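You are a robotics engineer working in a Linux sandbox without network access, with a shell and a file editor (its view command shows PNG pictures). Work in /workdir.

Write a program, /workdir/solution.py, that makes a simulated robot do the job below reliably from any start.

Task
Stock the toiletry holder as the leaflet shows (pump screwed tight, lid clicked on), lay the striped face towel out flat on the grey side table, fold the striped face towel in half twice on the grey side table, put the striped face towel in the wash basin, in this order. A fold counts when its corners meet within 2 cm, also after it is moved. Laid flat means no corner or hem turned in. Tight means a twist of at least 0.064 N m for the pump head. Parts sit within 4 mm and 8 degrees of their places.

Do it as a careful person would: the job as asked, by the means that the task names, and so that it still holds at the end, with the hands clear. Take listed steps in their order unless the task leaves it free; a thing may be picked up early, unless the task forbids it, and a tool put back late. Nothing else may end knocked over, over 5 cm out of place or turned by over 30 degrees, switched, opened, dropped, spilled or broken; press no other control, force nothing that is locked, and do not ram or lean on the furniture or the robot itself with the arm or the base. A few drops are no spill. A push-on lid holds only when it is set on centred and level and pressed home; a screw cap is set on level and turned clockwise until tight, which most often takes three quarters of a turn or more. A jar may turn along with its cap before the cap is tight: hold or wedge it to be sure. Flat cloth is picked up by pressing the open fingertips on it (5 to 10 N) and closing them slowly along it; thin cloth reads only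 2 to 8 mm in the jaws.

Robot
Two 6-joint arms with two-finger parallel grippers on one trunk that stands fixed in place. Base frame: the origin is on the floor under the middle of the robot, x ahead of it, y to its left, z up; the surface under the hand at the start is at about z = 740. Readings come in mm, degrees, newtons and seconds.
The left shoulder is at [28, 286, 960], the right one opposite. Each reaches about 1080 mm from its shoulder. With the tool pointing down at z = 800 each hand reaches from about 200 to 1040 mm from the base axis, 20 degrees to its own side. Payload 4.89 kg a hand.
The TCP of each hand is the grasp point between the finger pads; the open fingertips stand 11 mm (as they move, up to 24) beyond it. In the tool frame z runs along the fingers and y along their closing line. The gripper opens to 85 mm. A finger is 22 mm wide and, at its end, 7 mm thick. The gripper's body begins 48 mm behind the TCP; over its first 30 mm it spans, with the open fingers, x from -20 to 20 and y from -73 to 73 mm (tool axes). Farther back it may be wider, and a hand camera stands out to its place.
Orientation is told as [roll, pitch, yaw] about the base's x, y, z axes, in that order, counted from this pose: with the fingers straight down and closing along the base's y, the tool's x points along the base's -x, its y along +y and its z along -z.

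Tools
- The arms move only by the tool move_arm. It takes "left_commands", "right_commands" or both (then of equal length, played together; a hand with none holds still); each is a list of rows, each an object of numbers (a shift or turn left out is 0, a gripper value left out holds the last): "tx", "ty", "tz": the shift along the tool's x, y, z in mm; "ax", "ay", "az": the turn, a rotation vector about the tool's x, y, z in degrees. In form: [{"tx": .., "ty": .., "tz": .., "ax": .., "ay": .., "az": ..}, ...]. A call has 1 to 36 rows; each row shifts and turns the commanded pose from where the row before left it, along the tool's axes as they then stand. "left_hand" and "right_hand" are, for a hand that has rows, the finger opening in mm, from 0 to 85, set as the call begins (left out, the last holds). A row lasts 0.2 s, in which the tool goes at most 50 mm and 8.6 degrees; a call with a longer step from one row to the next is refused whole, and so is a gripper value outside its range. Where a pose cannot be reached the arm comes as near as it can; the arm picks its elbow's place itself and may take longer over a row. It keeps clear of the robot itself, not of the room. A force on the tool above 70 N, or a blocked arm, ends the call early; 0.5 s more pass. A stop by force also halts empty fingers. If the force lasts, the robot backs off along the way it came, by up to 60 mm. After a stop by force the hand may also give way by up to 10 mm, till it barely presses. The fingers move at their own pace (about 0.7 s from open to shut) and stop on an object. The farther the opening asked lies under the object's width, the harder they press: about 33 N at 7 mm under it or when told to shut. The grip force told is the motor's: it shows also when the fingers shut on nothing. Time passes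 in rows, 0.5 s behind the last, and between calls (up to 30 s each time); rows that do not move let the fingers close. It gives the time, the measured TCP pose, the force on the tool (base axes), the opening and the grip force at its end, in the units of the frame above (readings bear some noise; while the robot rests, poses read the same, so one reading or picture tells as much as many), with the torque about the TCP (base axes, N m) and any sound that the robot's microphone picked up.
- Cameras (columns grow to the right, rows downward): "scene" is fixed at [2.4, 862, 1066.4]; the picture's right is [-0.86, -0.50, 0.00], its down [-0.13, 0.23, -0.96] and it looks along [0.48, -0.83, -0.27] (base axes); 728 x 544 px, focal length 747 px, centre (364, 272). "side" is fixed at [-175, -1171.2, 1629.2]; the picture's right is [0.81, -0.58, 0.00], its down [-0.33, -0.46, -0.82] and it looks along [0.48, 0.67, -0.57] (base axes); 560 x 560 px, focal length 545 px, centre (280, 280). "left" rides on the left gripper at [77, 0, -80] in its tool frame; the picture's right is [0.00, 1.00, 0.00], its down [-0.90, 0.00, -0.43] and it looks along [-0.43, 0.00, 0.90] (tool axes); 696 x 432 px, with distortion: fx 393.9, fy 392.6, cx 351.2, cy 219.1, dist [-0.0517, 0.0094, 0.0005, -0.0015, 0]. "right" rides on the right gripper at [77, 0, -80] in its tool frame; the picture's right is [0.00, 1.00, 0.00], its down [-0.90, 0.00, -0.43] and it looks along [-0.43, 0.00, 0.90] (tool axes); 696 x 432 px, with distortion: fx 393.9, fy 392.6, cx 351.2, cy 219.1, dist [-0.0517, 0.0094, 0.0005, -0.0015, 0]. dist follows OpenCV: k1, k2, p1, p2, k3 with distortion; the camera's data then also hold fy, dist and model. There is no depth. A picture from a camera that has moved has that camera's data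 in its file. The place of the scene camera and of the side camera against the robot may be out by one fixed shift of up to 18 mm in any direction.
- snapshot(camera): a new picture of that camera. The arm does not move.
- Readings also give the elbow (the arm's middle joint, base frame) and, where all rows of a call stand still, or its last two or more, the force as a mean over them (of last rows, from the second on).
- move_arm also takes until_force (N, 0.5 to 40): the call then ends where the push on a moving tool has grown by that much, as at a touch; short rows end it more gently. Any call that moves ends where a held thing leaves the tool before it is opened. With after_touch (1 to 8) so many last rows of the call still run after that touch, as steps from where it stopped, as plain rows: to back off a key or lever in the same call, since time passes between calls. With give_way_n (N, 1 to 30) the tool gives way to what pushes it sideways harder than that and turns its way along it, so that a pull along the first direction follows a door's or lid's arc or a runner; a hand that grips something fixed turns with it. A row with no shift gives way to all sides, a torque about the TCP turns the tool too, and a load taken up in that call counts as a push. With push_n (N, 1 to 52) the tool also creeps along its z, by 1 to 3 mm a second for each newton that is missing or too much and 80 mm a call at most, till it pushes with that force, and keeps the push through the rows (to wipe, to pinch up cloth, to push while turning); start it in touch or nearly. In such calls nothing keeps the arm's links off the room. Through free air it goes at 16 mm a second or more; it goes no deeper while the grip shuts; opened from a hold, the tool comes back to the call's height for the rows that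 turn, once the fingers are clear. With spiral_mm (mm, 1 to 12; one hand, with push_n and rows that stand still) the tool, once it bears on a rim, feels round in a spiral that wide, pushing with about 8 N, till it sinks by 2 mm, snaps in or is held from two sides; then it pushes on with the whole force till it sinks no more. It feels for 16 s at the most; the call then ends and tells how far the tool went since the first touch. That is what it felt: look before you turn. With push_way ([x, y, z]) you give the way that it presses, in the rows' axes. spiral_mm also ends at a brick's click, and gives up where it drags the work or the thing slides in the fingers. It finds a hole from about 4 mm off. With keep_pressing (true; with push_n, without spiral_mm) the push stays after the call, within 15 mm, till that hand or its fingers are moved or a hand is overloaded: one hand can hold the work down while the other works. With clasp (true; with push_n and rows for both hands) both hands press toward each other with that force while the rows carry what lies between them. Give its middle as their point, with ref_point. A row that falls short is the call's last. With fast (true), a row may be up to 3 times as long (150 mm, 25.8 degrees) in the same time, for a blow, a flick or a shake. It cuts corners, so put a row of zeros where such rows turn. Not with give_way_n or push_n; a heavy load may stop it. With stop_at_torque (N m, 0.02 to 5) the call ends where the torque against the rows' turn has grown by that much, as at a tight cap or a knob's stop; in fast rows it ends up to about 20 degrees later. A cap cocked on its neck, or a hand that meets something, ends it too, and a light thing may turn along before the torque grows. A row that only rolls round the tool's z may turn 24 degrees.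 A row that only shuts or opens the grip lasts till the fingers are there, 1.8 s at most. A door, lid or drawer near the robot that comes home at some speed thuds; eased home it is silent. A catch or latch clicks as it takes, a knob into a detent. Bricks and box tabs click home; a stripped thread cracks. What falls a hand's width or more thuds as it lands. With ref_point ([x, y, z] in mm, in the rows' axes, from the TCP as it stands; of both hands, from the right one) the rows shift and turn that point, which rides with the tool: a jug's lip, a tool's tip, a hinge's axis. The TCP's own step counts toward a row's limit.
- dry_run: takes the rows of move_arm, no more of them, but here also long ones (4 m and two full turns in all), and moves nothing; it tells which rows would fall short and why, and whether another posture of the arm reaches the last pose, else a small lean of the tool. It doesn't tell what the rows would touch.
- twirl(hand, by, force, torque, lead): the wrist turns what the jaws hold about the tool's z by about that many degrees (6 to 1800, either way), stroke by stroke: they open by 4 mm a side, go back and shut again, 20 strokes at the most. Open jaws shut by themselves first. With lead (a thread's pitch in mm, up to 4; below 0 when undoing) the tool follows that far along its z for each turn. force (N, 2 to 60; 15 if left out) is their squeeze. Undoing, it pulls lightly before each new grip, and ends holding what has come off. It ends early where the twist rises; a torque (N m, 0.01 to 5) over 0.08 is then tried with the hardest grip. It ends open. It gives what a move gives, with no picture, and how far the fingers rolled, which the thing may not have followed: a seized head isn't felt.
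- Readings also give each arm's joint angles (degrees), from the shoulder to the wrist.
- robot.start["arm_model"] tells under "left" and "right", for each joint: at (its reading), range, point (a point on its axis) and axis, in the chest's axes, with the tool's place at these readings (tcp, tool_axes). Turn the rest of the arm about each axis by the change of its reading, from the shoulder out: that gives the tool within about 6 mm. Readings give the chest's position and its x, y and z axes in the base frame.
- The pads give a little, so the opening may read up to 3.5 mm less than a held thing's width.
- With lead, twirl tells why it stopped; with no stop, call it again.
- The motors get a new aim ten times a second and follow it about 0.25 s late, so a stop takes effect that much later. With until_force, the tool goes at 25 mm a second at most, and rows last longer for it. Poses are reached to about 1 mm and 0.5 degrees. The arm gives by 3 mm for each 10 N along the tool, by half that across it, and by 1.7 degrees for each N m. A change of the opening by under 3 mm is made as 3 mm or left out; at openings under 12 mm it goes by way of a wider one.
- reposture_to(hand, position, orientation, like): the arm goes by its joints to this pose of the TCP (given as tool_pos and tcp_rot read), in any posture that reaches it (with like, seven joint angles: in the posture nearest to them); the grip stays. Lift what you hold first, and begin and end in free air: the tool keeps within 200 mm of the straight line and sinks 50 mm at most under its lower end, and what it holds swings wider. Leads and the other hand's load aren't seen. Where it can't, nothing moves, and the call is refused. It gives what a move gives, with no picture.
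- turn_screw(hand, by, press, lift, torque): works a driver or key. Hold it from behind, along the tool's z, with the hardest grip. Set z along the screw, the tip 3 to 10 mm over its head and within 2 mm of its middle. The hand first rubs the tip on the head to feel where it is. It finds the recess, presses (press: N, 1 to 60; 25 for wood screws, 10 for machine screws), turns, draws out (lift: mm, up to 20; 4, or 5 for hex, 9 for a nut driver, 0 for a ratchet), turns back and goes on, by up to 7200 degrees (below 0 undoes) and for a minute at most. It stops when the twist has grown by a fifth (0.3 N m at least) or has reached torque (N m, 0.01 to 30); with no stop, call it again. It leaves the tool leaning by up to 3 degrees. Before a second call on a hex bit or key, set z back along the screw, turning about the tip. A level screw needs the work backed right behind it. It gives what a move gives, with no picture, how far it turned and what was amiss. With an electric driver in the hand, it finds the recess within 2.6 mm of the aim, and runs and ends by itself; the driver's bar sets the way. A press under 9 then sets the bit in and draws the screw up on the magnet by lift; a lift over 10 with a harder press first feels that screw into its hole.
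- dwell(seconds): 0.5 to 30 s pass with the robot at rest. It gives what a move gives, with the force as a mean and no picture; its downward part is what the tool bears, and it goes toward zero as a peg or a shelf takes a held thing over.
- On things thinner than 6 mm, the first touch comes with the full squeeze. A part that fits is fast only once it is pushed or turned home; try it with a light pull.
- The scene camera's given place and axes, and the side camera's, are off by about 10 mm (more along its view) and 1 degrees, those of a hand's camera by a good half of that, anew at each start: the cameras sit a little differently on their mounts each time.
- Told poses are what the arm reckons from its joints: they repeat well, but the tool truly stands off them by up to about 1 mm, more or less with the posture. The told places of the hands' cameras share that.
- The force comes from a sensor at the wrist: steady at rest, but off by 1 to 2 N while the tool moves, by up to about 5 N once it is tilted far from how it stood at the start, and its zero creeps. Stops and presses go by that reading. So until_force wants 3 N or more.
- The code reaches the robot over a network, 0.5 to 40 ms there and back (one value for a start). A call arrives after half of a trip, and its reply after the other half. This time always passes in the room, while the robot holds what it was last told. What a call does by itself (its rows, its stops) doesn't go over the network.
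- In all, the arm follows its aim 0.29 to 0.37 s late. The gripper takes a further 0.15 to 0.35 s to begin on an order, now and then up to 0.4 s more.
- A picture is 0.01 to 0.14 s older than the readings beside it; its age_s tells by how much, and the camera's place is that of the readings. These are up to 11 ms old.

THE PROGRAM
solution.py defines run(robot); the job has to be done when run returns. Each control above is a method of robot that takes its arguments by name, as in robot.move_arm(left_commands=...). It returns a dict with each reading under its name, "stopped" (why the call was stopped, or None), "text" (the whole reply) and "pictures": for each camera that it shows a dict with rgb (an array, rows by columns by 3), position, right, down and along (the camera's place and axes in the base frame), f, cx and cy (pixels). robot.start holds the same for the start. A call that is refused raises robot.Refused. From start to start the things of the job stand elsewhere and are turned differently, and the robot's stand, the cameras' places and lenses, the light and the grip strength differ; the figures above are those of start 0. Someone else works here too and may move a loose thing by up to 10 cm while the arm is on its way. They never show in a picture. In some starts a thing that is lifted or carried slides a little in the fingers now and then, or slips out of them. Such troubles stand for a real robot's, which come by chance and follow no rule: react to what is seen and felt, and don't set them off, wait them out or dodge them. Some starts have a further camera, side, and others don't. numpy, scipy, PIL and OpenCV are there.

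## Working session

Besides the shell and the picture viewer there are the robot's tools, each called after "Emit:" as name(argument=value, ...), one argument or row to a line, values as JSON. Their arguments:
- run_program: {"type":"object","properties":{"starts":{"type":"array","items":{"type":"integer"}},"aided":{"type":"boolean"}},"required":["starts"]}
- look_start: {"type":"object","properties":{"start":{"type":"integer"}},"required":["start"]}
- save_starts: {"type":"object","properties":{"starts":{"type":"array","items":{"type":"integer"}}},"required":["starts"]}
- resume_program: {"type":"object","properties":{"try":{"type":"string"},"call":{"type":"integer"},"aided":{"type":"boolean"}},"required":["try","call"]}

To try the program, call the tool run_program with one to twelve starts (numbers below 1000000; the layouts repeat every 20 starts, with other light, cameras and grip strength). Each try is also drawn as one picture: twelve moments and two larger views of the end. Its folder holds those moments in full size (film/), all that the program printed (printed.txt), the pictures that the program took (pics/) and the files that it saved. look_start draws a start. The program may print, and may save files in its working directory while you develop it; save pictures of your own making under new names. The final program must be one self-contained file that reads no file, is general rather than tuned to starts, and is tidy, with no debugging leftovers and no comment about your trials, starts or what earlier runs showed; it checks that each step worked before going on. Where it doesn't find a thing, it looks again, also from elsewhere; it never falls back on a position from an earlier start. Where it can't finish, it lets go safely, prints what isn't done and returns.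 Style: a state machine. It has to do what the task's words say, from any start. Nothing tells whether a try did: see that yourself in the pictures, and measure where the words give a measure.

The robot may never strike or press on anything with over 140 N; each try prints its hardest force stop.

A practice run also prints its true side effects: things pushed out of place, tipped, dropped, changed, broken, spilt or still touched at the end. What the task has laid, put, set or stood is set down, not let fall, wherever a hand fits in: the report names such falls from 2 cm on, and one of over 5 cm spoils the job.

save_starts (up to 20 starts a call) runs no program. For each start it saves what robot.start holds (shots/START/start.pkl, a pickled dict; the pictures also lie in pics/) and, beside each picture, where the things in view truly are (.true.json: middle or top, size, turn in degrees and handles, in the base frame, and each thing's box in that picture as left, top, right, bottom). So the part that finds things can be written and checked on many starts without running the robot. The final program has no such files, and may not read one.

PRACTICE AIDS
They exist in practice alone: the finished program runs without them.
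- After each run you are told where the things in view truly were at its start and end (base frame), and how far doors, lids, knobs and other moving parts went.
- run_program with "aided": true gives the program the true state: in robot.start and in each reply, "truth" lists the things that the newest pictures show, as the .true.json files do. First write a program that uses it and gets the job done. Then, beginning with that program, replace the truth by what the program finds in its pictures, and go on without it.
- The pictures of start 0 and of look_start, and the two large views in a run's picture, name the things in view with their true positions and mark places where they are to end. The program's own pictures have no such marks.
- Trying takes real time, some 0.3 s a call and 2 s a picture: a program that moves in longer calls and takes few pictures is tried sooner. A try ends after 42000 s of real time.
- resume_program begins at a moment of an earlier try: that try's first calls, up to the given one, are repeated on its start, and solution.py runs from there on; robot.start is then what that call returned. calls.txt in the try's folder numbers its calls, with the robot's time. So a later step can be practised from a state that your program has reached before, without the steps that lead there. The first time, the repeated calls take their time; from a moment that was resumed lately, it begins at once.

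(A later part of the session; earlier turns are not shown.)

```bash
cd /workdir; cat prog/40_robot.py prog/50_plan.py prog/55_scene.py
```

```text
# ---------------------------------------------------------------------------------------------
# The robot
# ---------------------------------------------------------------------------------------------

HANDS = ('left', 'right')
STILL = {'tx': 0.0}


class Setback(Exception):
    """A step did not go as planned."""


class Arm:
    """The kinematics of an arm in its usual posture, with the elbow and the wrist up."""

    def __init__(self, model, chest, tool):
        real = norm(np.array(model['axis'])) > 0.5
        self.rest, self.range = np.array(model['at'])[real], np.array(model['range'])[real]
        self.points = carry(chest, model['point'])[real]
        self.axes = unit(np.array(model['axis'])[real] @ chest[:3, :3].T)
        self.tool = tool

    def forward(self, angles):
        """The tool's pose, and a point on each joint's axis and its direction."""
        pose, points, axes = np.eye(4), [], []
        for point, axis, angle in zip(self.points, self.axes, angles - self.rest):
            points.append(carry(pose, point))
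            axes.append(pose[:3, :3] @ axis)
            pose = pose @ turn(axis * angle, point)
        return pose @ self.tool, np.array(points), np.array(axes)

    def solve(self, goal):
        """The joint angles for a pose of the tool, whatever their ranges; None if the arm is too short."""
        angles = self.rest.copy()
        angles[-1] -= heading(self.tool[:3, :3].T @ goal[:3, 0] + self.tool[:3, :3].T @ np.cross(goal[:3, 1], -Z))
        for _ in range(25):
            pose, points, axes = self.forward(angles)
            twist = cv2.Rodrigues(goal[:3, :3] @ pose[:3, :3].T)[0][:, 0]
            miss = np.concatenate([place_of(goal) - place_of(pose), 200 * twist])
            if norm(miss) < 0.5:
                angles[-1] = wrapped(angles[-1])
                return angles
            effect = np.vstack([np.cross(axes, place_of(pose) - points).T, 200 * axes.T])
            step = np.degrees(np.linalg.solve(effect.T @ effect + 50 * np.eye(6), effect.T @ miss))
            angles += step * min(1, 25 / np.abs(step).max())
        return None

    def strain(self, pose):
        """A cost that grows toward the limits of the arm; infinite beyond them."""
        angles = self.solve(pose)
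        if angles is None:
            return math.inf
        room = np.minimum(angles - self.range[:, 0], self.range[:, 1] - angles)
        elbow, wrist, hand = angles[2:5]
        near_trunk = norm(carry(pose, [(0, 0, -242), (85, 0, -90)])[:, :2]).min() < 260
        near_shoulder = elbow > 157.5 or elbow > 128 and wrist < 112 - (157.5 - elbow) * 0.8
        if room.min() < 3 or elbow < 12 or not 18 < hand < 162 or near_trunk or near_shoulder:
            return math.inf
        return np.sum(np.maximum(1 - room / 15, 0)) + max(30 - elbow, 0) / 10 + ((hand - 90) / 60) ** 4

    def sweep(self, start, goal, count):
        """Poses along the straight line, turned the way that keeps the wrist within its range."""
        first, last = self.solve(start), self.solve(goal)
        poses = []
        for part in np.linspace(0, 1, count + 1)[1:-1]:
            if first is None or last is None:
                axes = (start @ turn(part * turn_between(start, goal)))[:3, :3]
            else:
                axes = self.forward(first + part * (last - first))[0][:3, :3]
            poses.append(frame(axes, place_of(start) + part * (place_of(goal) - place_of(start))))
        return poses + [goal]


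class Hands:
    """Moves the hands through poses, and keeps the last readings."""

    def __init__(self, robot):
        self.robot, self.readings = robot, dict(robot.start)
        chest = frame(np.transpose(robot.start['chest axes']), robot.start['chest position'])
        self.arms = {hand: Arm(robot.start['arm_model'][hand], chest, self.pose(hand)) for hand in HANDS}
        self.mounts = dict.fromkeys(HANDS)
        self.albums = {hand: [] for hand in HANDS}
        self.sounds = ''

    def pose(self, hand='left'):
        axes = Rotation.from_euler('xyz', self.readings[hand + '_tcp_rot'], degrees=True).as_matrix()
        return frame(axes, self.readings[hand + '_tool_pos']) @ turn(180 * Y)

    def width(self, hand='left'):
        return self.readings[hand + '_grip_width']

    def force(self, hand='left'):
        return np.array(self.readings[hand + '_ft_force'], float)

    def moment(self, hand='left'):
        return np.array(self.readings[hand + '_moment'], float)

    def wrist(self, hand='left'):
        return self.readings[hand + '_joint angles'][-1]

    def holders(self):
        """The hands that have something in their jaws."""
        return [hand for hand in HANDS if self.width(hand) > 1 and self.readings[hand + '_grip_force'] > 5]

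    def send(self, rows, opening=None, **options):
        """Plays each hand's rows; returns why they were stopped, or None."""
        if opening is not None:
            options.update({hand + '_hand': float(np.clip(opening, 0, 85)) for hand in rows})
        for first in range(0, len(next(iter(rows.values()))), 36):
            commands = {hand + '_commands': steps[first:first + 36] for hand, steps in rows.items()}
            reply = self.robot.move_arm(**commands, **options)
            self.readings.update(reply)
            self.sounds += str(reply.get('heard', ''))
            if reply['stopped'] or 'out of reach' in reply['text']:
                return reply['stopped'] or 'out of reach'
        return None

    def follow(self, ways, step=45.0, twist=8.0, rest=0, **options):
        """Takes each hand through its poses, in rows of at most `step` mm and `twist` degrees."""
        now, rows = {hand: self.pose(hand) for hand in ways}, {hand: [] for hand in ways}
        for goals in zip(*ways.values()):
            legs = {hand: (place_of(goal) - place_of(now[hand]), turn_between(now[hand], goal))
                    for hand, goal in zip(ways, goals)}
            count = math.ceil(max(max(norm(way) / step, norm(spin) / twist, 1) for way, spin in legs.values()))
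            for hand, (way, spin) in legs.items():
                for _ in range(count):
                    move = now[hand][:3, :3].T @ way / count
                    rows[hand].append(dict(zip(('tx', 'ty', 'tz', 'ax', 'ay', 'az'), map(float, (*move, *spin / count)))))
                    now[hand] = now[hand] @ shift(move) @ turn(spin / count)
        return self.send({hand: steps + [STILL] * rest for hand, steps in rows.items()}, **options)

    def go(self, *poses, hand='left', **options):
        return self.follow({hand: poses}, **options)

    def grip(self, opening, hand='left'):
        self.send({hand: [STILL]}, opening)
        return self.width(hand)

    def arrived(self, pose, hand='left'):
        now = self.pose(hand)
        return norm(place_of(now) - place_of(pose)) < 5 and norm(turn_between(now, pose)) < 3

    def snapshot(self, hand='left'):
        picture = self.robot.snapshot(camera=hand)['pictures'][hand]
        return View(picture, self.pose(hand), self.width(hand), self.mounts[hand])

    def calibrate(self, hand, views):
        """Improves the known mount of a hand's camera, until it rests on a dozen pictures."""
        if len(self.albums[hand]) < 12:
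            self.albums[hand] += views
            self.mounts[hand] = calibrate(self.albums[hand])
            for view in views:
                view.mount = self.mounts[hand]


def viewpoint(target, distance, yaw, pitch):
    """The tool's pose from which its camera sees the target a little above the picture's middle."""
    axes = tool_pose((0, 0, 0), yaw, pitch)[:3, :3]
    return frame(axes, target - axes @ (vec(77, 0, -80) + distance * vec(-0.29, 0, 0.957)))


# ---------------------------------------------------------------------------------------------
# Planning how to take a part and where to bring it
# ---------------------------------------------------------------------------------------------

# In the leaflet's order: what a part sits on, where it is set on, how far it has gone in by then,
# the turns that look alike, and how much farther it goes when it is fastened.
Seat = collections.namedtuple('Seat', 'parent offset depth turns travel')
ANY_TURN = range(0, 360, 15)
SEATS = {
    'bottle': Seat('holder', vec(-80, 0, 8.5), 27, range(0, 360, 90), 0),
    'pump': Seat('bottle', vec(0, 0, 75.5), 7, ANY_TURN, 5.3),
    'dish': Seat('holder', vec(-5, 0, 8.5), 6, (0, 180), 0),
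    'soap': Seat('dish', vec(0, 0, 12), 6, (0, 180), 0),
    'beaker': Seat('holder', vec(74, 0, 8.5), 22, ANY_TURN, 0),
    'lid': Seat('beaker', vec(0, 0, 63), 7, ANY_TURN, 1),
}

# Where a part may be held: the height on its axis, its width there, the hand's yaws and pitches about
# that point, and how far the fingertips go past it.
Hold = collections.namedtuple('Hold', 'height width yaws pitches bites')
SLIGHT = (0, 10, -10, 20, -20, 30, -30)
STEEP = (0, 15, -15, 30, -30, 45, -45, 55, -55, 65, -65)
ACROSS = (90, -90, 75, -75, 105, -105)
HOLDS = {
    'bottle': [Hold(56, 40, range(0, 360, 90), STEEP, (12,))],
    'pump': [Hold(10, 29, ANY_TURN, STEEP, (7, 4))],
    'dish': [Hold(13, 80, (0, 180), SLIGHT, (5, 3)), Hold(13, 52, (90, 270), SLIGHT, (5, 3))],
    'soap': [Hold(13, 68, (0, 180), SLIGHT, (5, 3)), Hold(13, 42, (90, 270), SLIGHT, (5, 3))],
    'beaker': [Hold(56, 47, ANY_TURN, STEEP, (12,))],
    'lid': [Hold(6, 55, ANY_TURN, SLIGHT, (4, 2))],
}

# More holds, which will do for moving a part to a handier place.
SHIFTING_HOLDS = {
    'bottle': [Hold(38, 40, range(0, 360, 90), ACROSS, (8,))],
    'pump': [Hold(9, 29, ANY_TURN, ACROSS, (7, 4)), Hold(-18, 6, ANY_TURN, ACROSS, (7,))],
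    'dish': [Hold(13, 52, (90, 270), (40, -40, 50, -50), (3,))],
    'soap': [Hold(13, width, (yaw, yaw + 180), (40, -40, 50, -50), (3,)) for width, yaw in ((68, 0), (42, 90))],
    'beaker': [Hold(35, 47, ANY_TURN, ACROSS, (8,))],
    'lid': [Hold(8, 55, ANY_TURN, (30, -30, 40, -40), (-1,))],
}

# `tool` is the tool's pose in the part's frame.
Grasp = collections.namedtuple('Grasp', 'cost tool width opening')

BACK_OFF = 55.0
STARTING_TURN = 30.0  # the pump is turned so far on to its thread before it is let go


@functools.lru_cache(maxsize=None)
def hand_points(opening):
    """Points all over the hand, close together on the fingers."""
    points = []
    for x, y, z, hx, hy, hz, corner, _, _ in hand_shape(opening).prisms:
        step = 5 if z + hz > -12 else 14
        outline = ring(hx, hy, corner, step)[0]
        points += [outline + (x, y, level) for level in np.linspace(z - hz, z + hz, 2 + int(hz / step))]
    return np.vstack(points)


def crowding(bodies, poses, opening):
    """A cost that grows as the hand comes near the bodies; infinite where it touches one."""
    gaps = np.min([bodies.gaps(carry(pose, hand_points(round(opening)))) for pose in poses], 0)
    return math.inf if gaps.min() < 1 else np.sum(np.maximum(1 - gaps / 10, 0) ** 2) * 3


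def backed(tool, distance):
    return tool @ shift(-distance * Z)


def raised(pose, height):
    return shift(height * Z) @ pose


def lean(tool):
    return angle_between(tool[:3, 2], -Z)


def pose_cost(arm, bodies, tool, width, opening):
    """How awkward it is to bring the open hand to a pose and to close it there."""
    cost = 0.0
    for more in (lambda: crowding(bodies, [tool], width) / 2,
                 lambda: crowding(bodies, [backed(tool, d) for d in (0, 20, BACK_OFF)], opening) / 2,
                 lambda: max(arm.strain(pose) for pose in (tool, backed(tool, BACK_OFF), raised(tool, BACK_OFF)))):
        cost += more() if cost < math.inf else 0
    return cost


def grasps_on(name, pose, holds):
    """All the ways to hold a part in which the hand touches it with its pads alone."""
    shape, upward = SHAPES[name], pose[2, :3]
    for hold in holds:
        phase = heading(upward) if hold.yaws is ANY_TURN and upward[2] < 0.99 else 0
        for yaw, pitch, bite in itertools.product(hold.yaws, hold.pitches, hold.bites):
            tool = tool_pose(hold.height * Z, phase + yaw, pitch) @ shift((bite - finger_reach(hold.width)) * Z)
            if lean(pose @ tool) > 65 or shape.distance(carry(tool, hand_points(hold.width + 2))).min() < 0.2:
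                continue
            yield Grasp((hold.bites[0] - bite) * 0.15 + (pitch / 60) ** 2, tool, hold.width, min(hold.width + 20, 85))


def seat_poses(name, parent):
    return [parent @ shift(SEATS[name].offset) @ turn(angle * Z) for angle in SEATS[name].turns]


def picks_of(arm, bodies, name, pose, holds, shunned=()):
    """The grasps that can be made on a part where it lies, each with its least and its whole cost."""
    def least(grasp):
        tool = pose @ grasp.tool
        return grasp.cost + (lean(tool) / 35) ** 2 + sum(2 for other in shunned if norm(turn_between(other, tool)) < 20)

    for grasp in sorted(grasps_on(name, pose, holds), key=least):
        more, opening = min((pose_cost(arm, bodies, pose @ grasp.tool, grasp.width, opening) + 0.04 * (grasp.opening - opening), opening)
                            for opening in {grasp.opening, min(grasp.width + 10, 85)})
        if more < math.inf:
            yield least(grasp), grasp._replace(cost=least(grasp) + more, opening=opening)


def plan_move(arm, bodies, pose, picks, goals, twist=0.0):
    """The cost, the grasp and the goal of the easiest move that ends with a clockwise twist."""
    best = (math.inf, None, None)
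    for least, grasp in picks:
        if least > best[0] - 0.15:
            break
        wrist = arm.solve(pose @ grasp.tool)[-1]
        for goal in goals:
            cost = grasp.cost + (lean(goal @ grasp.tool) / 35) ** 2
            if cost > best[0] - 0.1 or lean(goal @ grasp.tool) > 70:
                continue
            tools = [goal @ turn(-angle * Z) @ grasp.tool for angle in sorted({0, twist})]
            cost += max(pose_cost(arm, bodies, tool, grasp.width, min(grasp.width + 10, 85)) for tool in tools)
            if cost < best[0]:
                wrists = [arm.solve(tool)[-1] for tool in tools]
                cost += abs(wrists[0] - wrist) / 600
                if cost < best[0] and np.ptp(wrists) < 180:
                    best = (cost, grasp, goal)
    return best


def handy_places(bodies, name, pose, board):
    """Poses in which the part could rest on the board, well clear of everything else; the best first."""
    shape = SHAPES[name]
    lying = angle_between(pose[:3, 2], Z) > 60
    resting = (frame(pose[:3, :3]) if lying else turn(heading(pose[:3, 0]) * Z)) @ shift(-shape.middle)
    resting = raised(resting, -carry(resting, shape.shell(0, 400))[:, 2].min())
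    spots = [carry(board, (x, y, 0)) for x in range(-120, 121, 20) for y in range(-80, 81, 20)]
    circle = ring(1, 1, 1, 0.4)[0]
    rooms = [sum(bodies.gaps(spot + radius * circle + 14 * Z).min() > 4 for radius in range(5, 90, 5))
             - 30 * (bodies.gaps(spot + np.vstack([radius * circle for radius in (5, 20, 35)]) + 14 * Z).min() < 4)
             + min(spot[0] - 440, 0) / 15 for spot in spots]
    chosen = []
    for k in np.argsort(rooms)[::-1]:
        if len(chosen) < 3 and all(norm(spots[k] - spot) > 45 for spot in chosen):
            chosen.append(spots[k])
    outward = -heading(resting[:3, 2]) if lying else 0
    places = [shift(spot) @ turn((outward + yaw) * Z) @ resting
              for spot in chosen for yaw in (90, -90, 45, -45, 0, 135, -135, 180)]
    return [place for place in places if bodies.gaps(carry(raised(place, 6), shape.shell(0, 400))).min() > 3]

# ---------------------------------------------------------------------------------------------
# What is known about the table
# ---------------------------------------------------------------------------------------------

# How far a thing is expected to have turned about, and shifted along, three axes.
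SLIDING = (0.03, 0.03, 5, 8, 8, 0.03)
ANYHOW = (10, 10, 10, 10, 10, 10)


def note(*words):
    print(*words)


class Scene:
    def __init__(self):
        self.table = self.board = None
        self.heaps = []
        self.poses = {}
        self.seated = {}  # each seated part's pose in its parent's frame
        self.fastened = set()

    def things(self, *without):
        return [(SHAPES[name], pose) for name, pose in self.poses.items() if name not in without]

    def bodies(self, *without):
        return Bodies(surroundings(self.table, self.board, self.heaps) + self.things(*without))

    def centre(self):
        """The place to look at: between the holder and the parts that are still to go into it."""
        if 'holder' not in self.poses:
            return carry(self.table, (-140, 345, 15))
        holder = place_of(self.poses['holder'])
        loose = [place_of(self.poses[name]) for name in SEATS if name in self.poses and name not in self.seated]
        return (holder + np.mean(loose or [holder], 0)) / 2 + 20 * Z

    def riders(self, name):
        return [child for child in self.seated if SEATS[child].parent == name]

    def put(self, name, pose):
        """Notes a thing's pose; what is seated on it goes along."""
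        self.poses[name] = pose
        if name in self.seated:
            self.seated[name] = inverse(self.poses[SEATS[name].parent]) @ pose
        for child in self.riders(name):
            self.put(child, pose @ self.seated[child])

    def seat(self, name, pose):
        """Notes that a part is in its seat, turned about the seat's axis as in the pose."""
        seat, parent = SEATS[name], self.poses[SEATS[name].parent]
        sunk = seat.travel * (name in self.fastened)
        self.seated[name] = shift(seat.offset - sunk * Z) @ turn(heading(parent[:3, :3].T @ pose[:3, 0]) * Z)
        self.put(name, parent @ self.seated[name])

    def agreement(self, name, pose, views, others):
        """The share of the thing's surface in sight that has its colour."""
        points = carry(pose, SHAPES[name].shell(-0.7, 200))
        seen, right = 0, 0
        for view in views:
            pixels = view.project(points)
            free = View.read(view.clear, pixels) > 0
            if others:
                free &= ~Bodies(others).hide(points, view.eye)
            seen += free.sum()
            right += View.read(colour_mask(view, COLOURS[name]).astype(np.uint8), pixels)[free].sum()
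        return (right + 5) / (seen + 10)

    def track(self, name, views):
        """Refines a thing's pose; says whether the pictures bear it out."""
        if name not in self.poses:
            return False
        others, (pose, share) = self.things(name), (None, OUT_OF_SIGHT)
        for spans in ((4, 2, 2), (12, 6, 3, 2)):
            if share < 1.5 * LEAST_SHARE[name]:
                pose, share = max((pose, share), fit(SHAPES[name], self.poses[name], views, others, spans, ANYHOW),
                                  key=share_of)
        note('  track', name, round(share, 2), round(self.agreement(name, pose, views, others), 2) if share > 0 else 0, share > 0 and (place_of(pose) - place_of(self.poses[name])).round(1))
        if share < LEAST_SHARE[name] or share < 0.6 and self.agreement(name, pose, views, others) < 0.3:
            return False
        self.put(name, pose)
        return True

    def sits(self, name, views):
        """Whether a part is down in its seat: the pictures show it neither perched on it nor gone."""
        shape, seat, others = SHAPES[name], self.poses[name], self.things(name)
        level, share = fit(shape, seat, views, others, (4, 2, 2), SLIDING, seat[:3, :3])
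        _, best = fit(shape, seat, views, others, (12, 6, 3, 2), ANYHOW)
        across = norm((carry(inverse(self.poses[SEATS[name].parent]), place_of(level)) - SEATS[name].offset)[:2])
        note('  sits', name, round(share, 2), round(best, 2), round(across, 1), round(self.agreement(name, level, views, others), 2))
        if best > share + 0.17 or share < LEAST_SHARE[name] and self.agreement(name, seat, views, others) < 0.3:
            return False
        if share > LEAST_SHARE[name] and across < 2.5:
            self.put(name, level)
        return share < 0.5 or across < 3.8

    def confirm(self, name, view, held=()):
        """Checks from close by that a thing is where it was, and splits a small difference."""
        shape, before, others = SHAPES[name], self.poses[name], self.things(name) + list(held)
        pose, share = fit(shape, before, [view], others, (12, 6, 4), SLIDING)
        if share == OUT_OF_SIGHT:
            return True
        old, new = (carry(place, shape.shell(0, 300)) for place in (before, pose))
        seen = View.read(view.clear, view.project(old)) > 0
        aside = np.sum(norm(np.cross(new - old, unit(old - view.eye))) * seen) / max(seen.sum(), 1)
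        way = place_of(pose) - place_of(before)
        note('  confirm', name, round(share, 2), round(self.agreement(name, before, [view], others), 2), round(aside, 1), way.round(1), turn_between(before, pose).round(1))
        if share < 0.35:
            return self.agreement(name, before, [view], others) > 0.35
        if norm(way) < 2.5:
            self.put(name, shift(way / 2) @ before @ turn(turn_between(before, pose) / 2))
        return aside < 4

    def locate(self, views, centre):
        """Finds the holder and all parts; returns the names of those that were not found."""
        if not self.track('holder', views) and self.search(['holder'], views, centre):
            return ['holder']
        missing = []
        for name in reversed(SEATS):
            if name in self.seated and (self.riders(name) or self.sits(name, views)):
                continue
            self.seated.pop(name, None)
            if not self.track(name, views):
                self.poses.pop(name, None)
                missing.append(name)
        return self.search(missing, views, centre)

    def search(self, missing, views, centre):
        """Seeks things near a place and in their seats; returns the names of those that were not found."""
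        finder, lost = Finder(views, centre, 260) if missing else None, set(missing)
        for name in (name for name in COLOURS if name in missing):
            pose, share = finder.find(name, self.things(name, *(self.seated if name == 'holder' else ())))
            note('  find', name, round(share, 2))
            if share > LEAST_SHARE[name]:
                self.put(name, pose)
                lost.remove(name)
        for name, seat in SEATS.items():
            if name in self.seated or seat.parent not in self.poses:
                continue
            if name in lost:
                self.poses[name] = seat_poses(name, self.poses[seat.parent])[0]
                if self.track(name, views):
                    lost.remove(name)
                else:
                    del self.poses[name]
            if name in self.poses and self.near_seat(name):
                self.seat(name, self.poses[name])
        return [name for name in missing if name in lost]

    def near_seat(self, name):
        seat, pose = SEATS[name], self.poses[name]
        seats = seat_poses(name, self.poses[seat.parent])
        offset = carry(inverse(seats[0]), place_of(pose))
        if seat.turns is ANY_TURN:
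            angle = angle_between(seats[0][:3, 2], pose[:3, 2])
        else:
            angle = min(norm(turn_between(other, pose)) for other in seats)
        if norm(offset[:2]) < 20: note('  misfit', name, offset.round(1), round(angle, 1))
        return norm(offset[:2]) < 3.5 and -4 - seat.travel < offset[2] < max(3, seat.depth / 4) and angle < 6.5
```

```bash
cd /workdir; cat prog/60_stock.py prog/80_run.py
```

```text
# ---------------------------------------------------------------------------------------------
# The job, as a state machine: each state does one step and returns the next state
# ---------------------------------------------------------------------------------------------

PARKED = {'left': tool_pose((450, 380, 1080)), 'right': tool_pose((420, -520, 1100))}
ROUND_VIEWS = ((-90, 10), (0, -10), (0, 45), (90, 10))
TIGHT = 0.11  # N m, well over what the task asks


def clicked(sounds):
    return 'snap' in sounds or 'click' in sounds


class Stocking:
    """The states that stock the holder, all with the left hand."""

    def __init__(self, robot):
        self.hands, self.scene = Hands(robot), Scene()
        self.arm = self.hands.arms['left']
        self.part = self.grasp = self.goal = self.origin = None
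        self.holding = self.direct = False
        self.shunned = []

    def move(self, *poses, **options):
        """A move that nothing should stop."""
        stopped = self.hands.go(*poses, **options)
        if stopped:
            raise Setback(f'the hand was stopped: {stopped}')

    def fly(self, opening=85.0, **goals):
        """Moves empty hands between poses high above the things."""
        ways = {hand: self.hands.arms[hand].sweep(self.hands.pose(hand), goal, 4) for hand, goal in goals.items()}
        if self.hands.follow(ways, step=130, twist=24, rest=2, fast=True, opening=opening):
            raise Setback('a hand was stopped on its way')

    def travel(self, goal, opening=None):
        """Brings the left hand, and the part that it holds, over everything in its way."""
        start, bodies = self.hands.pose(), self.scene.bodies(self.holding and self.part)
        points = hand_points(round(max(self.hands.width(), opening or 0) / 5) * 5)
        if self.holding:
            points = np.vstack([points, carry(inverse(self.grasp.tool), SHAPES[self.part].shell(0, 200))])
        wanted = min(15, *(bodies.gaps(carry(pose, points)).min() - 2 for pose in (start, goal)))
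        count = 2 + int(max(norm(place_of(goal) - place_of(start)) / 25, norm(turn_between(start, goal)) / 12))
        for level in [0, *(max(start[2, 3], goal[2, 3]) + np.arange(0, 200, 25))]:
            first, last = (raised(pose, max(level - pose[2, 3], 0)) for pose in (start, goal))
            way = self.arm.sweep(first, last, count)
            if all(bodies.gaps(carry(pose, points)).min() > wanted for pose in way):
                break
        way = [first] * int(first[2, 3] > start[2, 3] + 1) + way[1:-1:2] + [last] + [goal] * int(last[2, 3] > goal[2, 3] + 1)
        pace = {} if self.holding else {'step': 90, 'twist': 22, 'fast': True}
        self.move(*way, rest=2, opening=opening, **pace)
        if not self.hands.arrived(goal):
            raise Setback('the hand fell short of its goal')

    def rise(self, hand='left', height=960.0):
        pose = self.hands.pose(hand)
        if pose[2, 3] < height - 5:
            self.hands.go(raised(pose, height - pose[2, 3]), hand=hand)

    def look_round(self, centre, distance=370, stances=ROUND_VIEWS, hand='left'):
        views = []
        for yaw, pitch in stances[::-1] if self.hands.wrist(hand) > 0 else stances:
            poses = (viewpoint(centre, distance, yaw * part, pitch * part + 25 * (1 - part)) for part in (1, 0.6, 0.3, 0))
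            pose = next((pose for pose in poses if self.hands.arms[hand].strain(pose) < math.inf), None)
            if pose is not None:
                self.fly(**{hand: pose})
                views.append(self.hands.snapshot(hand))
        return views

    def map_table(self):
        scene = self.scene
        self.fly(right=raised(self.hands.pose('right'), 40))
        self.fly(right=PARKED['right'])
        views = self.look_round(vec(540, -20, TABLE_TOP), 480, [(-70, 10), (0, 10), (70, 10)])
        near_views = self.look_round(vec(470, 300, TABLE_TOP), 520, [(0, 25)])
        scene.table, _ = find_table(views + near_views)
        centre = scene.centre()
        near_views += self.look_round(centre)
        views += near_views
        self.hands.calibrate('left', views)
        scene.table, _ = find_table(views)
        scene.poses['leaflet'] = find_leaflet(views, scene.table)
        heaps = [(find_heap(views, scene.table, colour), height) for colour, height in ((GREEN, 112), (YELLOW, 70))]
        scene.heaps = [(*heap, height) for heap, height in heaps if heap]
        missing = scene.locate(near_views, centre)
        found = find_board(near_views, scene.table, scene.things())
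        if found is None:
            raise Setback('the board was not found')
        scene.board, scene.poses['stand'] = found
        note('mapped', len(views), missing)
        return 'survey' if missing else self.choose_step()

    def survey(self):
        """Looks at all the parts; for any that is not to be seen, looks from other places too."""
        self.rise()
        centre = self.scene.centre()
        views = self.look_round(centre)
        self.hands.calibrate('left', views)
        missing = self.scene.locate(views, centre)
        for x, y in ((-220, 380), (-140, 170), (-10, 345), (-200, -100)):
            if missing:
                centre = carry(self.scene.table, (x, y, 15))
                missing = self.scene.search(missing, self.look_round(centre, 330), centre)
        if missing:
            raise Setback('not found: ' + ', '.join(missing))
        self.scene.fastened &= set(self.scene.seated)
        return self.choose_step()

    def choose_step(self):
        """The state for the leaflet's first step that is not done."""
        for name in SEATS:
            self.part = name
            if name not in self.scene.seated:
                return 'take'
            if SEATS[name].travel and name not in self.scene.fastened:
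                return 'screw' if name == 'pump' else 'press'
        return 'map_towel'

    def plan_shift(self, name, useful):
        """Plans to move a part to a handy place on the board; says whether there is a way."""
        bodies, pose = self.scene.bodies(name), self.scene.poses[name]
        picks = picks_of(self.arm, bodies, name, pose, HOLDS[name] + SHIFTING_HOLDS[name], self.shunned)
        picks = list(itertools.islice(picks, 40))
        for place in handy_places(bodies, name, pose, self.scene.board) if picks else ():
            cost, grasp, goal = plan_move(self.arm, bodies, pose, picks, [place])
            if grasp and useful(place):
                self.part, self.grasp, self.goal = name, grasp, goal
                note('shift', name, round(cost, 1), grasp.width, place_of(place), round(heading(place[:3, 2])))
                return True
        return False

    def plan(self):
        """Plans to bring the part to its seat; else to a handier place; else to clear its neighbour away."""
        scene, name = self.scene, self.part
        bodies, pose = scene.bodies(name), scene.poses[name]
        seats = seat_poses(name, scene.poses[SEATS[name].parent])

        def to_seat(start):
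            picks = picks_of(self.arm, bodies, name, start, HOLDS[name], self.shunned)
            return plan_move(self.arm, bodies, start, picks, seats, STARTING_TURN * (name == 'pump'))

        cost, self.grasp, self.goal = to_seat(pose)
        self.direct = not (cost > 11 and self.plan_shift(name, lambda place: to_seat(place)[0] < min(cost - 4, 13)))
        if self.grasp is None:
            self.direct = False
            in_the_way = (other for other in SEATS if other != name and other not in scene.seated and
                          any(picks_of(self.arm, scene.bodies(name, other), name, pose, HOLDS[name] + SHIFTING_HOLDS[name])))
            if not any(self.plan_shift(other, lambda place: norm(place_of(place) - place_of(pose)) > 110)
                       for other in in_the_way):
                raise Setback(f'there is no way to take the {name}')
        note('plan', self.part, round(cost, 1), self.direct, self.grasp.width, self.grasp.opening, round(lean(pose @ self.grasp.tool)), round(lean(self.goal @ self.grasp.tool)))

    def take(self):
        """Looks at the part from close by, closes the fingers on it and lifts it."""
        self.plan()
        hands, scene, name, grasp = self.hands, self.scene, self.part, self.grasp
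        before = scene.poses[name]
        self.shunned.append(before @ grasp.tool)
        self.travel(backed(before @ grasp.tool, BACK_OFF), grasp.opening)
        if not scene.confirm(name, hands.snapshot()):
            self.shunned.pop()
            raise Setback(f'the {name} is not where it was')
        tool = scene.poses[name] @ grasp.tool
        self.move(backed(tool, 30))
        if hands.go(tool, step=5, until_force=6) and norm(place_of(hands.pose()) - place_of(tool)) > 2.5:
            raise Setback(f'the fingers met something on the way to the {name}')
        width = hands.grip(grasp.width - 8)
        note('  grip', width, hands.readings['left_grip_force'], hands.force(), carry(inverse(tool), place_of(hands.pose())))
        if not -4.5 < width - grasp.width < 3:
            raise Setback(f'the fingers did not close on the {name} as planned')
        self.origin, self.holding, hands.sounds = hands.pose(), True, ''
        scene.seated.pop(name, None)
        self.grasp = grasp._replace(tool=inverse(scene.poses.pop(name)) @ self.origin)
        self.move(raised(self.origin, BACK_OFF), step=20, rest=1)
        return 'bring' if self.direct else 'put_aside'

    def held_pose(self):
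        return self.hands.pose() @ inverse(self.grasp.tool)

    def check_hold(self, view):
        """Sees whether the part has slid down in the fingers."""
        shape, tool, expected = SHAPES[self.part], view.tool, self.held_pose()
        others, across = self.scene.things(), tool[:3, 1]
        level = unit(np.cross(across, -Z))
        axes = np.column_stack([level, across, np.cross(level, across)])
        _, share = fit(shape, expected, [view], others, (10,), (0.03, 0.03, 0.3, 0.1, 0.2, 0.1), axes)
        note('  hold', round(share, 2), self.hands.width())
        if share == OUT_OF_SIGHT or share > 0.55:
            return
        guesses = [shift(slide * axes[:, 2]) @ expected for slide in (2, 5, 8, 12)]
        pose, best = max((fit(shape, guess, [view], others, (14, 10), (0.03, 0.3, 0.3, 0.1, 0.2, 5), axes)
                          for guess in guesses), key=share_of)
        note('    moved?', round(best, 2), (axes.T @ expected[:3, :3] @ turn_between(expected, pose)).round(1), (axes.T @ (place_of(pose) - place_of(expected))).round(1))
        if best > max(share + 0.2, 0.6):
            self.grasp = self.grasp._replace(tool=inverse(pose) @ tool)

    def bring(self):
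        """Carries the part over its seat, and makes sure of both."""
        hands, scene, name = self.hands, self.scene, self.part
        seat = SEATS[name]
        seated = inverse(scene.poses[seat.parent]) @ self.goal

        def over(height):
            return scene.poses[seat.parent] @ seated @ shift(height * Z) @ self.grasp.tool

        clear = seat.depth - SHAPES[name].low[2] + 18
        self.travel(over(clear))
        view = hands.snapshot()
        self.check_hold(view)
        if not scene.confirm('bottle' if name == 'pump' else 'holder', view, [(SHAPES[name], self.held_pose())]):
            raise Setback('the holder is not where it was')
        if hands.go(over(clear), over(seat.depth + 5), step=5, until_force=5):
            raise Setback(f'the {name} met something above its seat')
        self.goal = scene.poses[seat.parent] @ seated
        return 'seat'

    def height_over_goal(self):
        return carry(inverse(self.goal), place_of(self.held_pose()))[2]

    def push(self, force, rows=3, **options):
        """Pushes the held part along its seat's axis."""
        way = self.hands.pose()[:3, :3].T @ -self.goal[:3, 2]
        return self.hands.send({'left': [STILL] * rows}, push_n=force, push_way=way.tolist(), **options)

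    def seat(self):
        """Lowers the part into its seat, feeling round for it if the part stops on the rim."""
        hands, name = self.hands, self.part
        margin = max(3, SEATS[name].depth / 3)
        touched = hands.go(self.goal @ shift(-9 * Z) @ self.grasp.tool, step=2, until_force=4)
        note('  seat', bool(touched), round(self.height_over_goal(), 1), hands.force())
        if not touched:
            raise Setback(f'the {name} found no seat')
        if self.height_over_goal() > margin and name != 'soap':
            self.push(8, spiral_mm=5)
            note('  spiral', round(self.height_over_goal(), 1), carry(inverse(self.goal), place_of(self.held_pose())), hands.force(), hands.readings['text'][:200])
            if self.height_over_goal() > margin + 1.5:
                raise Setback(f'the {name} does not go into its seat')
        if name == 'pump':
            pump = self.held_pose() @ shift(-1.5 * Z)
            hands.go(*(pump @ turn(-STARTING_TURN * part * Z) @ self.grasp.tool for part in np.linspace(0, 1, 6)))
            note('  started', hands.force(), hands.moment(), hands.readings['stopped'])
        self.release()
        self.scene.seat(name, self.scene.poses[name])
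        self.shunned = []
        return 'survey'

    def release(self):
        if self.holding:
            self.scene.poses[self.part], self.holding = self.held_pose(), False
        self.hands.grip(self.grasp.width + 10)
        self.move(backed(self.hands.pose(), BACK_OFF), step=20)

    def set_down(self, tool):
        """Lowers the held part from above the tool's pose until it rests, and lets it go."""
        self.move(raised(tool, 16), step=15)
        self.hands.go(raised(tool, -12), step=2.5, until_force=3.5)
        self.release()

    def put_aside(self):
        self.travel(raised(self.goal @ self.grasp.tool, 40))
        self.check_hold(self.hands.snapshot())
        self.set_down(self.goal @ self.grasp.tool)
        self.shunned = []
        return 'survey'

    def screw(self):
        """Turns the pump from above by half turns, so that its nozzle stays between the fingers."""
        hands, scene = self.hands, self.scene
        holder = scene.poses['holder']
        axis = frame(holder[:3, :3], carry(scene.poses['bottle'], (0, 0, 77 + finger_reach(29))))
        home = axis @ tool_pose((0, 0, 0), 90 - heading(holder[:3, 0]))
        stroke = 210 - (120 - heading(scene.poses['pump'][:3, 1])) % 180
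        start = home @ turn((180 - stroke) * Z)
        self.travel(backed(start, BACK_OFF), 52)
        if not scene.confirm('holder', hands.snapshot()):
            raise Setback('the holder is not where it was')
        if hands.go(start, step=5, until_force=6):
            raise Setback('the fingers met something on the way to the pump')
        turned, tight = 0.0, False
        while not tight and turned < 1300:
            self.move(*self.arm.sweep(hands.pose(), start, 4), twist=22, fast=True, rest=1)
            if not 25 < hands.grip(21) < 32:
                raise Setback('the fingers did not close on the collar of the pump')
            wrist = hands.wrist()
            tight = self.tighten(wrist - stroke, 10.0 if turned + stroke < 600 else 4.0)
            turned += wrist - hands.wrist()
            note('  stroke', round(turned), tight, carry(inverse(start), place_of(hands.pose())), hands.force(), hands.moment())
            hands.grip(52)
            start, stroke = home, 180
        self.move(backed(hands.pose(), BACK_OFF), step=20)
        if tight:
            scene.fastened.add('pump')
        scene.seat('pump', scene.poses['pump'] @ turn(-turned * Z))
        return 'survey' if tight else 'take'

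    def tighten(self, last_wrist, pace):
        """Turns the held collar until the wrist is at an angle; says whether it got tight on the way."""
        hands = self.hands
        zero = hands.moment()[2]
        while hands.wrist() > last_wrist + 5:
            rows = [{'az': pace}] * math.ceil((hands.wrist() - last_wrist) / pace - 0.4)
            if hands.send({'left': rows}, push_n=5, stop_at_torque=0.08) is None:
                break
            twists = []
            while len(twists) < 2 or twists[-1] > 0.04 and len(twists) < 10:
                hands.send({'left': [{'az': 3.0}]})
                twists.append(hands.moment()[2] - zero)
                note('    step', hands.wrist(), round(twists[-1], 2))
                if sum(twists[-2:]) > 2 * TIGHT:
                    return True
        return False

    def press(self):
        """Presses the lid with the fingertips on both sides of its spout, until it is heard to click."""
        hands, scene = self.hands, self.scene
        self.goal = lid = scene.poses['lid']
        bodies = scene.bodies('lid', 'beaker')
        tools = [lid @ tool_pose((0, 0, 10.8 + finger_reach(33)), yaw) for yaw in ANY_TURN]
        tool = min(tools, key=lambda tool: pose_cost(self.arm, bodies, tool, 33, 33))
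        self.travel(backed(tool, 45), 33)
        if not scene.confirm('lid', hands.snapshot()):
            raise Setback('the lid is not where it was')
        self.move(backed(tool, 12))
        if not hands.go(backed(tool, -6), step=3, until_force=4):
            raise Setback('the fingers did not find the lid')
        for force in (12, 20, 30, 40, 50):
            if not clicked(hands.sounds):
                self.push(force, 4)
                note('  press', force, hands.force(), carry(inverse(tool), place_of(hands.pose())), hands.sounds)
        self.move(backed(tool, 45), step=15, opening=38)
        if not clicked(hands.sounds):
            return 'take'
        scene.fastened.add('lid')
        scene.seat('lid', lid)
        return 'survey'

    def put_back(self):
        """After a setback: puts back what the hand still holds, and draws the hand away."""
        hands = self.hands
        if self.holding and hands.width() > self.grasp.width - 4.5:
            hands.go(raised(hands.pose(), 60), step=20)
            self.travel(raised(self.origin, 45))
            self.set_down(self.origin)
        elif hands.pose()[2, 3] < 950:
            self.holding = False
            hands.grip(hands.width() + 12)
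            hands.go(backed(hands.pose(), 45), step=15)
        self.holding = False
        return 'survey' if self.scene.board is not None else 'map_table'


# ---------------------------------------------------------------------------------------------
# Running the states
# ---------------------------------------------------------------------------------------------

MOST_STATES = 300
MOST_SETBACKS = 12  # in one state, with one part


def run(robot):
    job, state, setbacks = Job(robot), 'map_table', collections.Counter()
    for _ in range(MOST_STATES):
        try:
            state = getattr(job, state)()
        except Exception as trouble:  # a setback, a refused call, or a picture that makes no sense
            print(f'{state}: {trouble}')
            if state != 'recover':
                job.failed = state
            state = 'recover'
            setbacks[job.failed, job.part] += 1
        if state in ('done', 'stuck') or max(setbacks.values(), default=0) > MOST_SETBACKS:
            break
    if state == 'done':
        print('The job is done.')
        return
    for step in (job.put_down, job.restore_basin, job.park):
            step()
    print('Not done: ' + '; '.join(job.undone()) + '.')
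```

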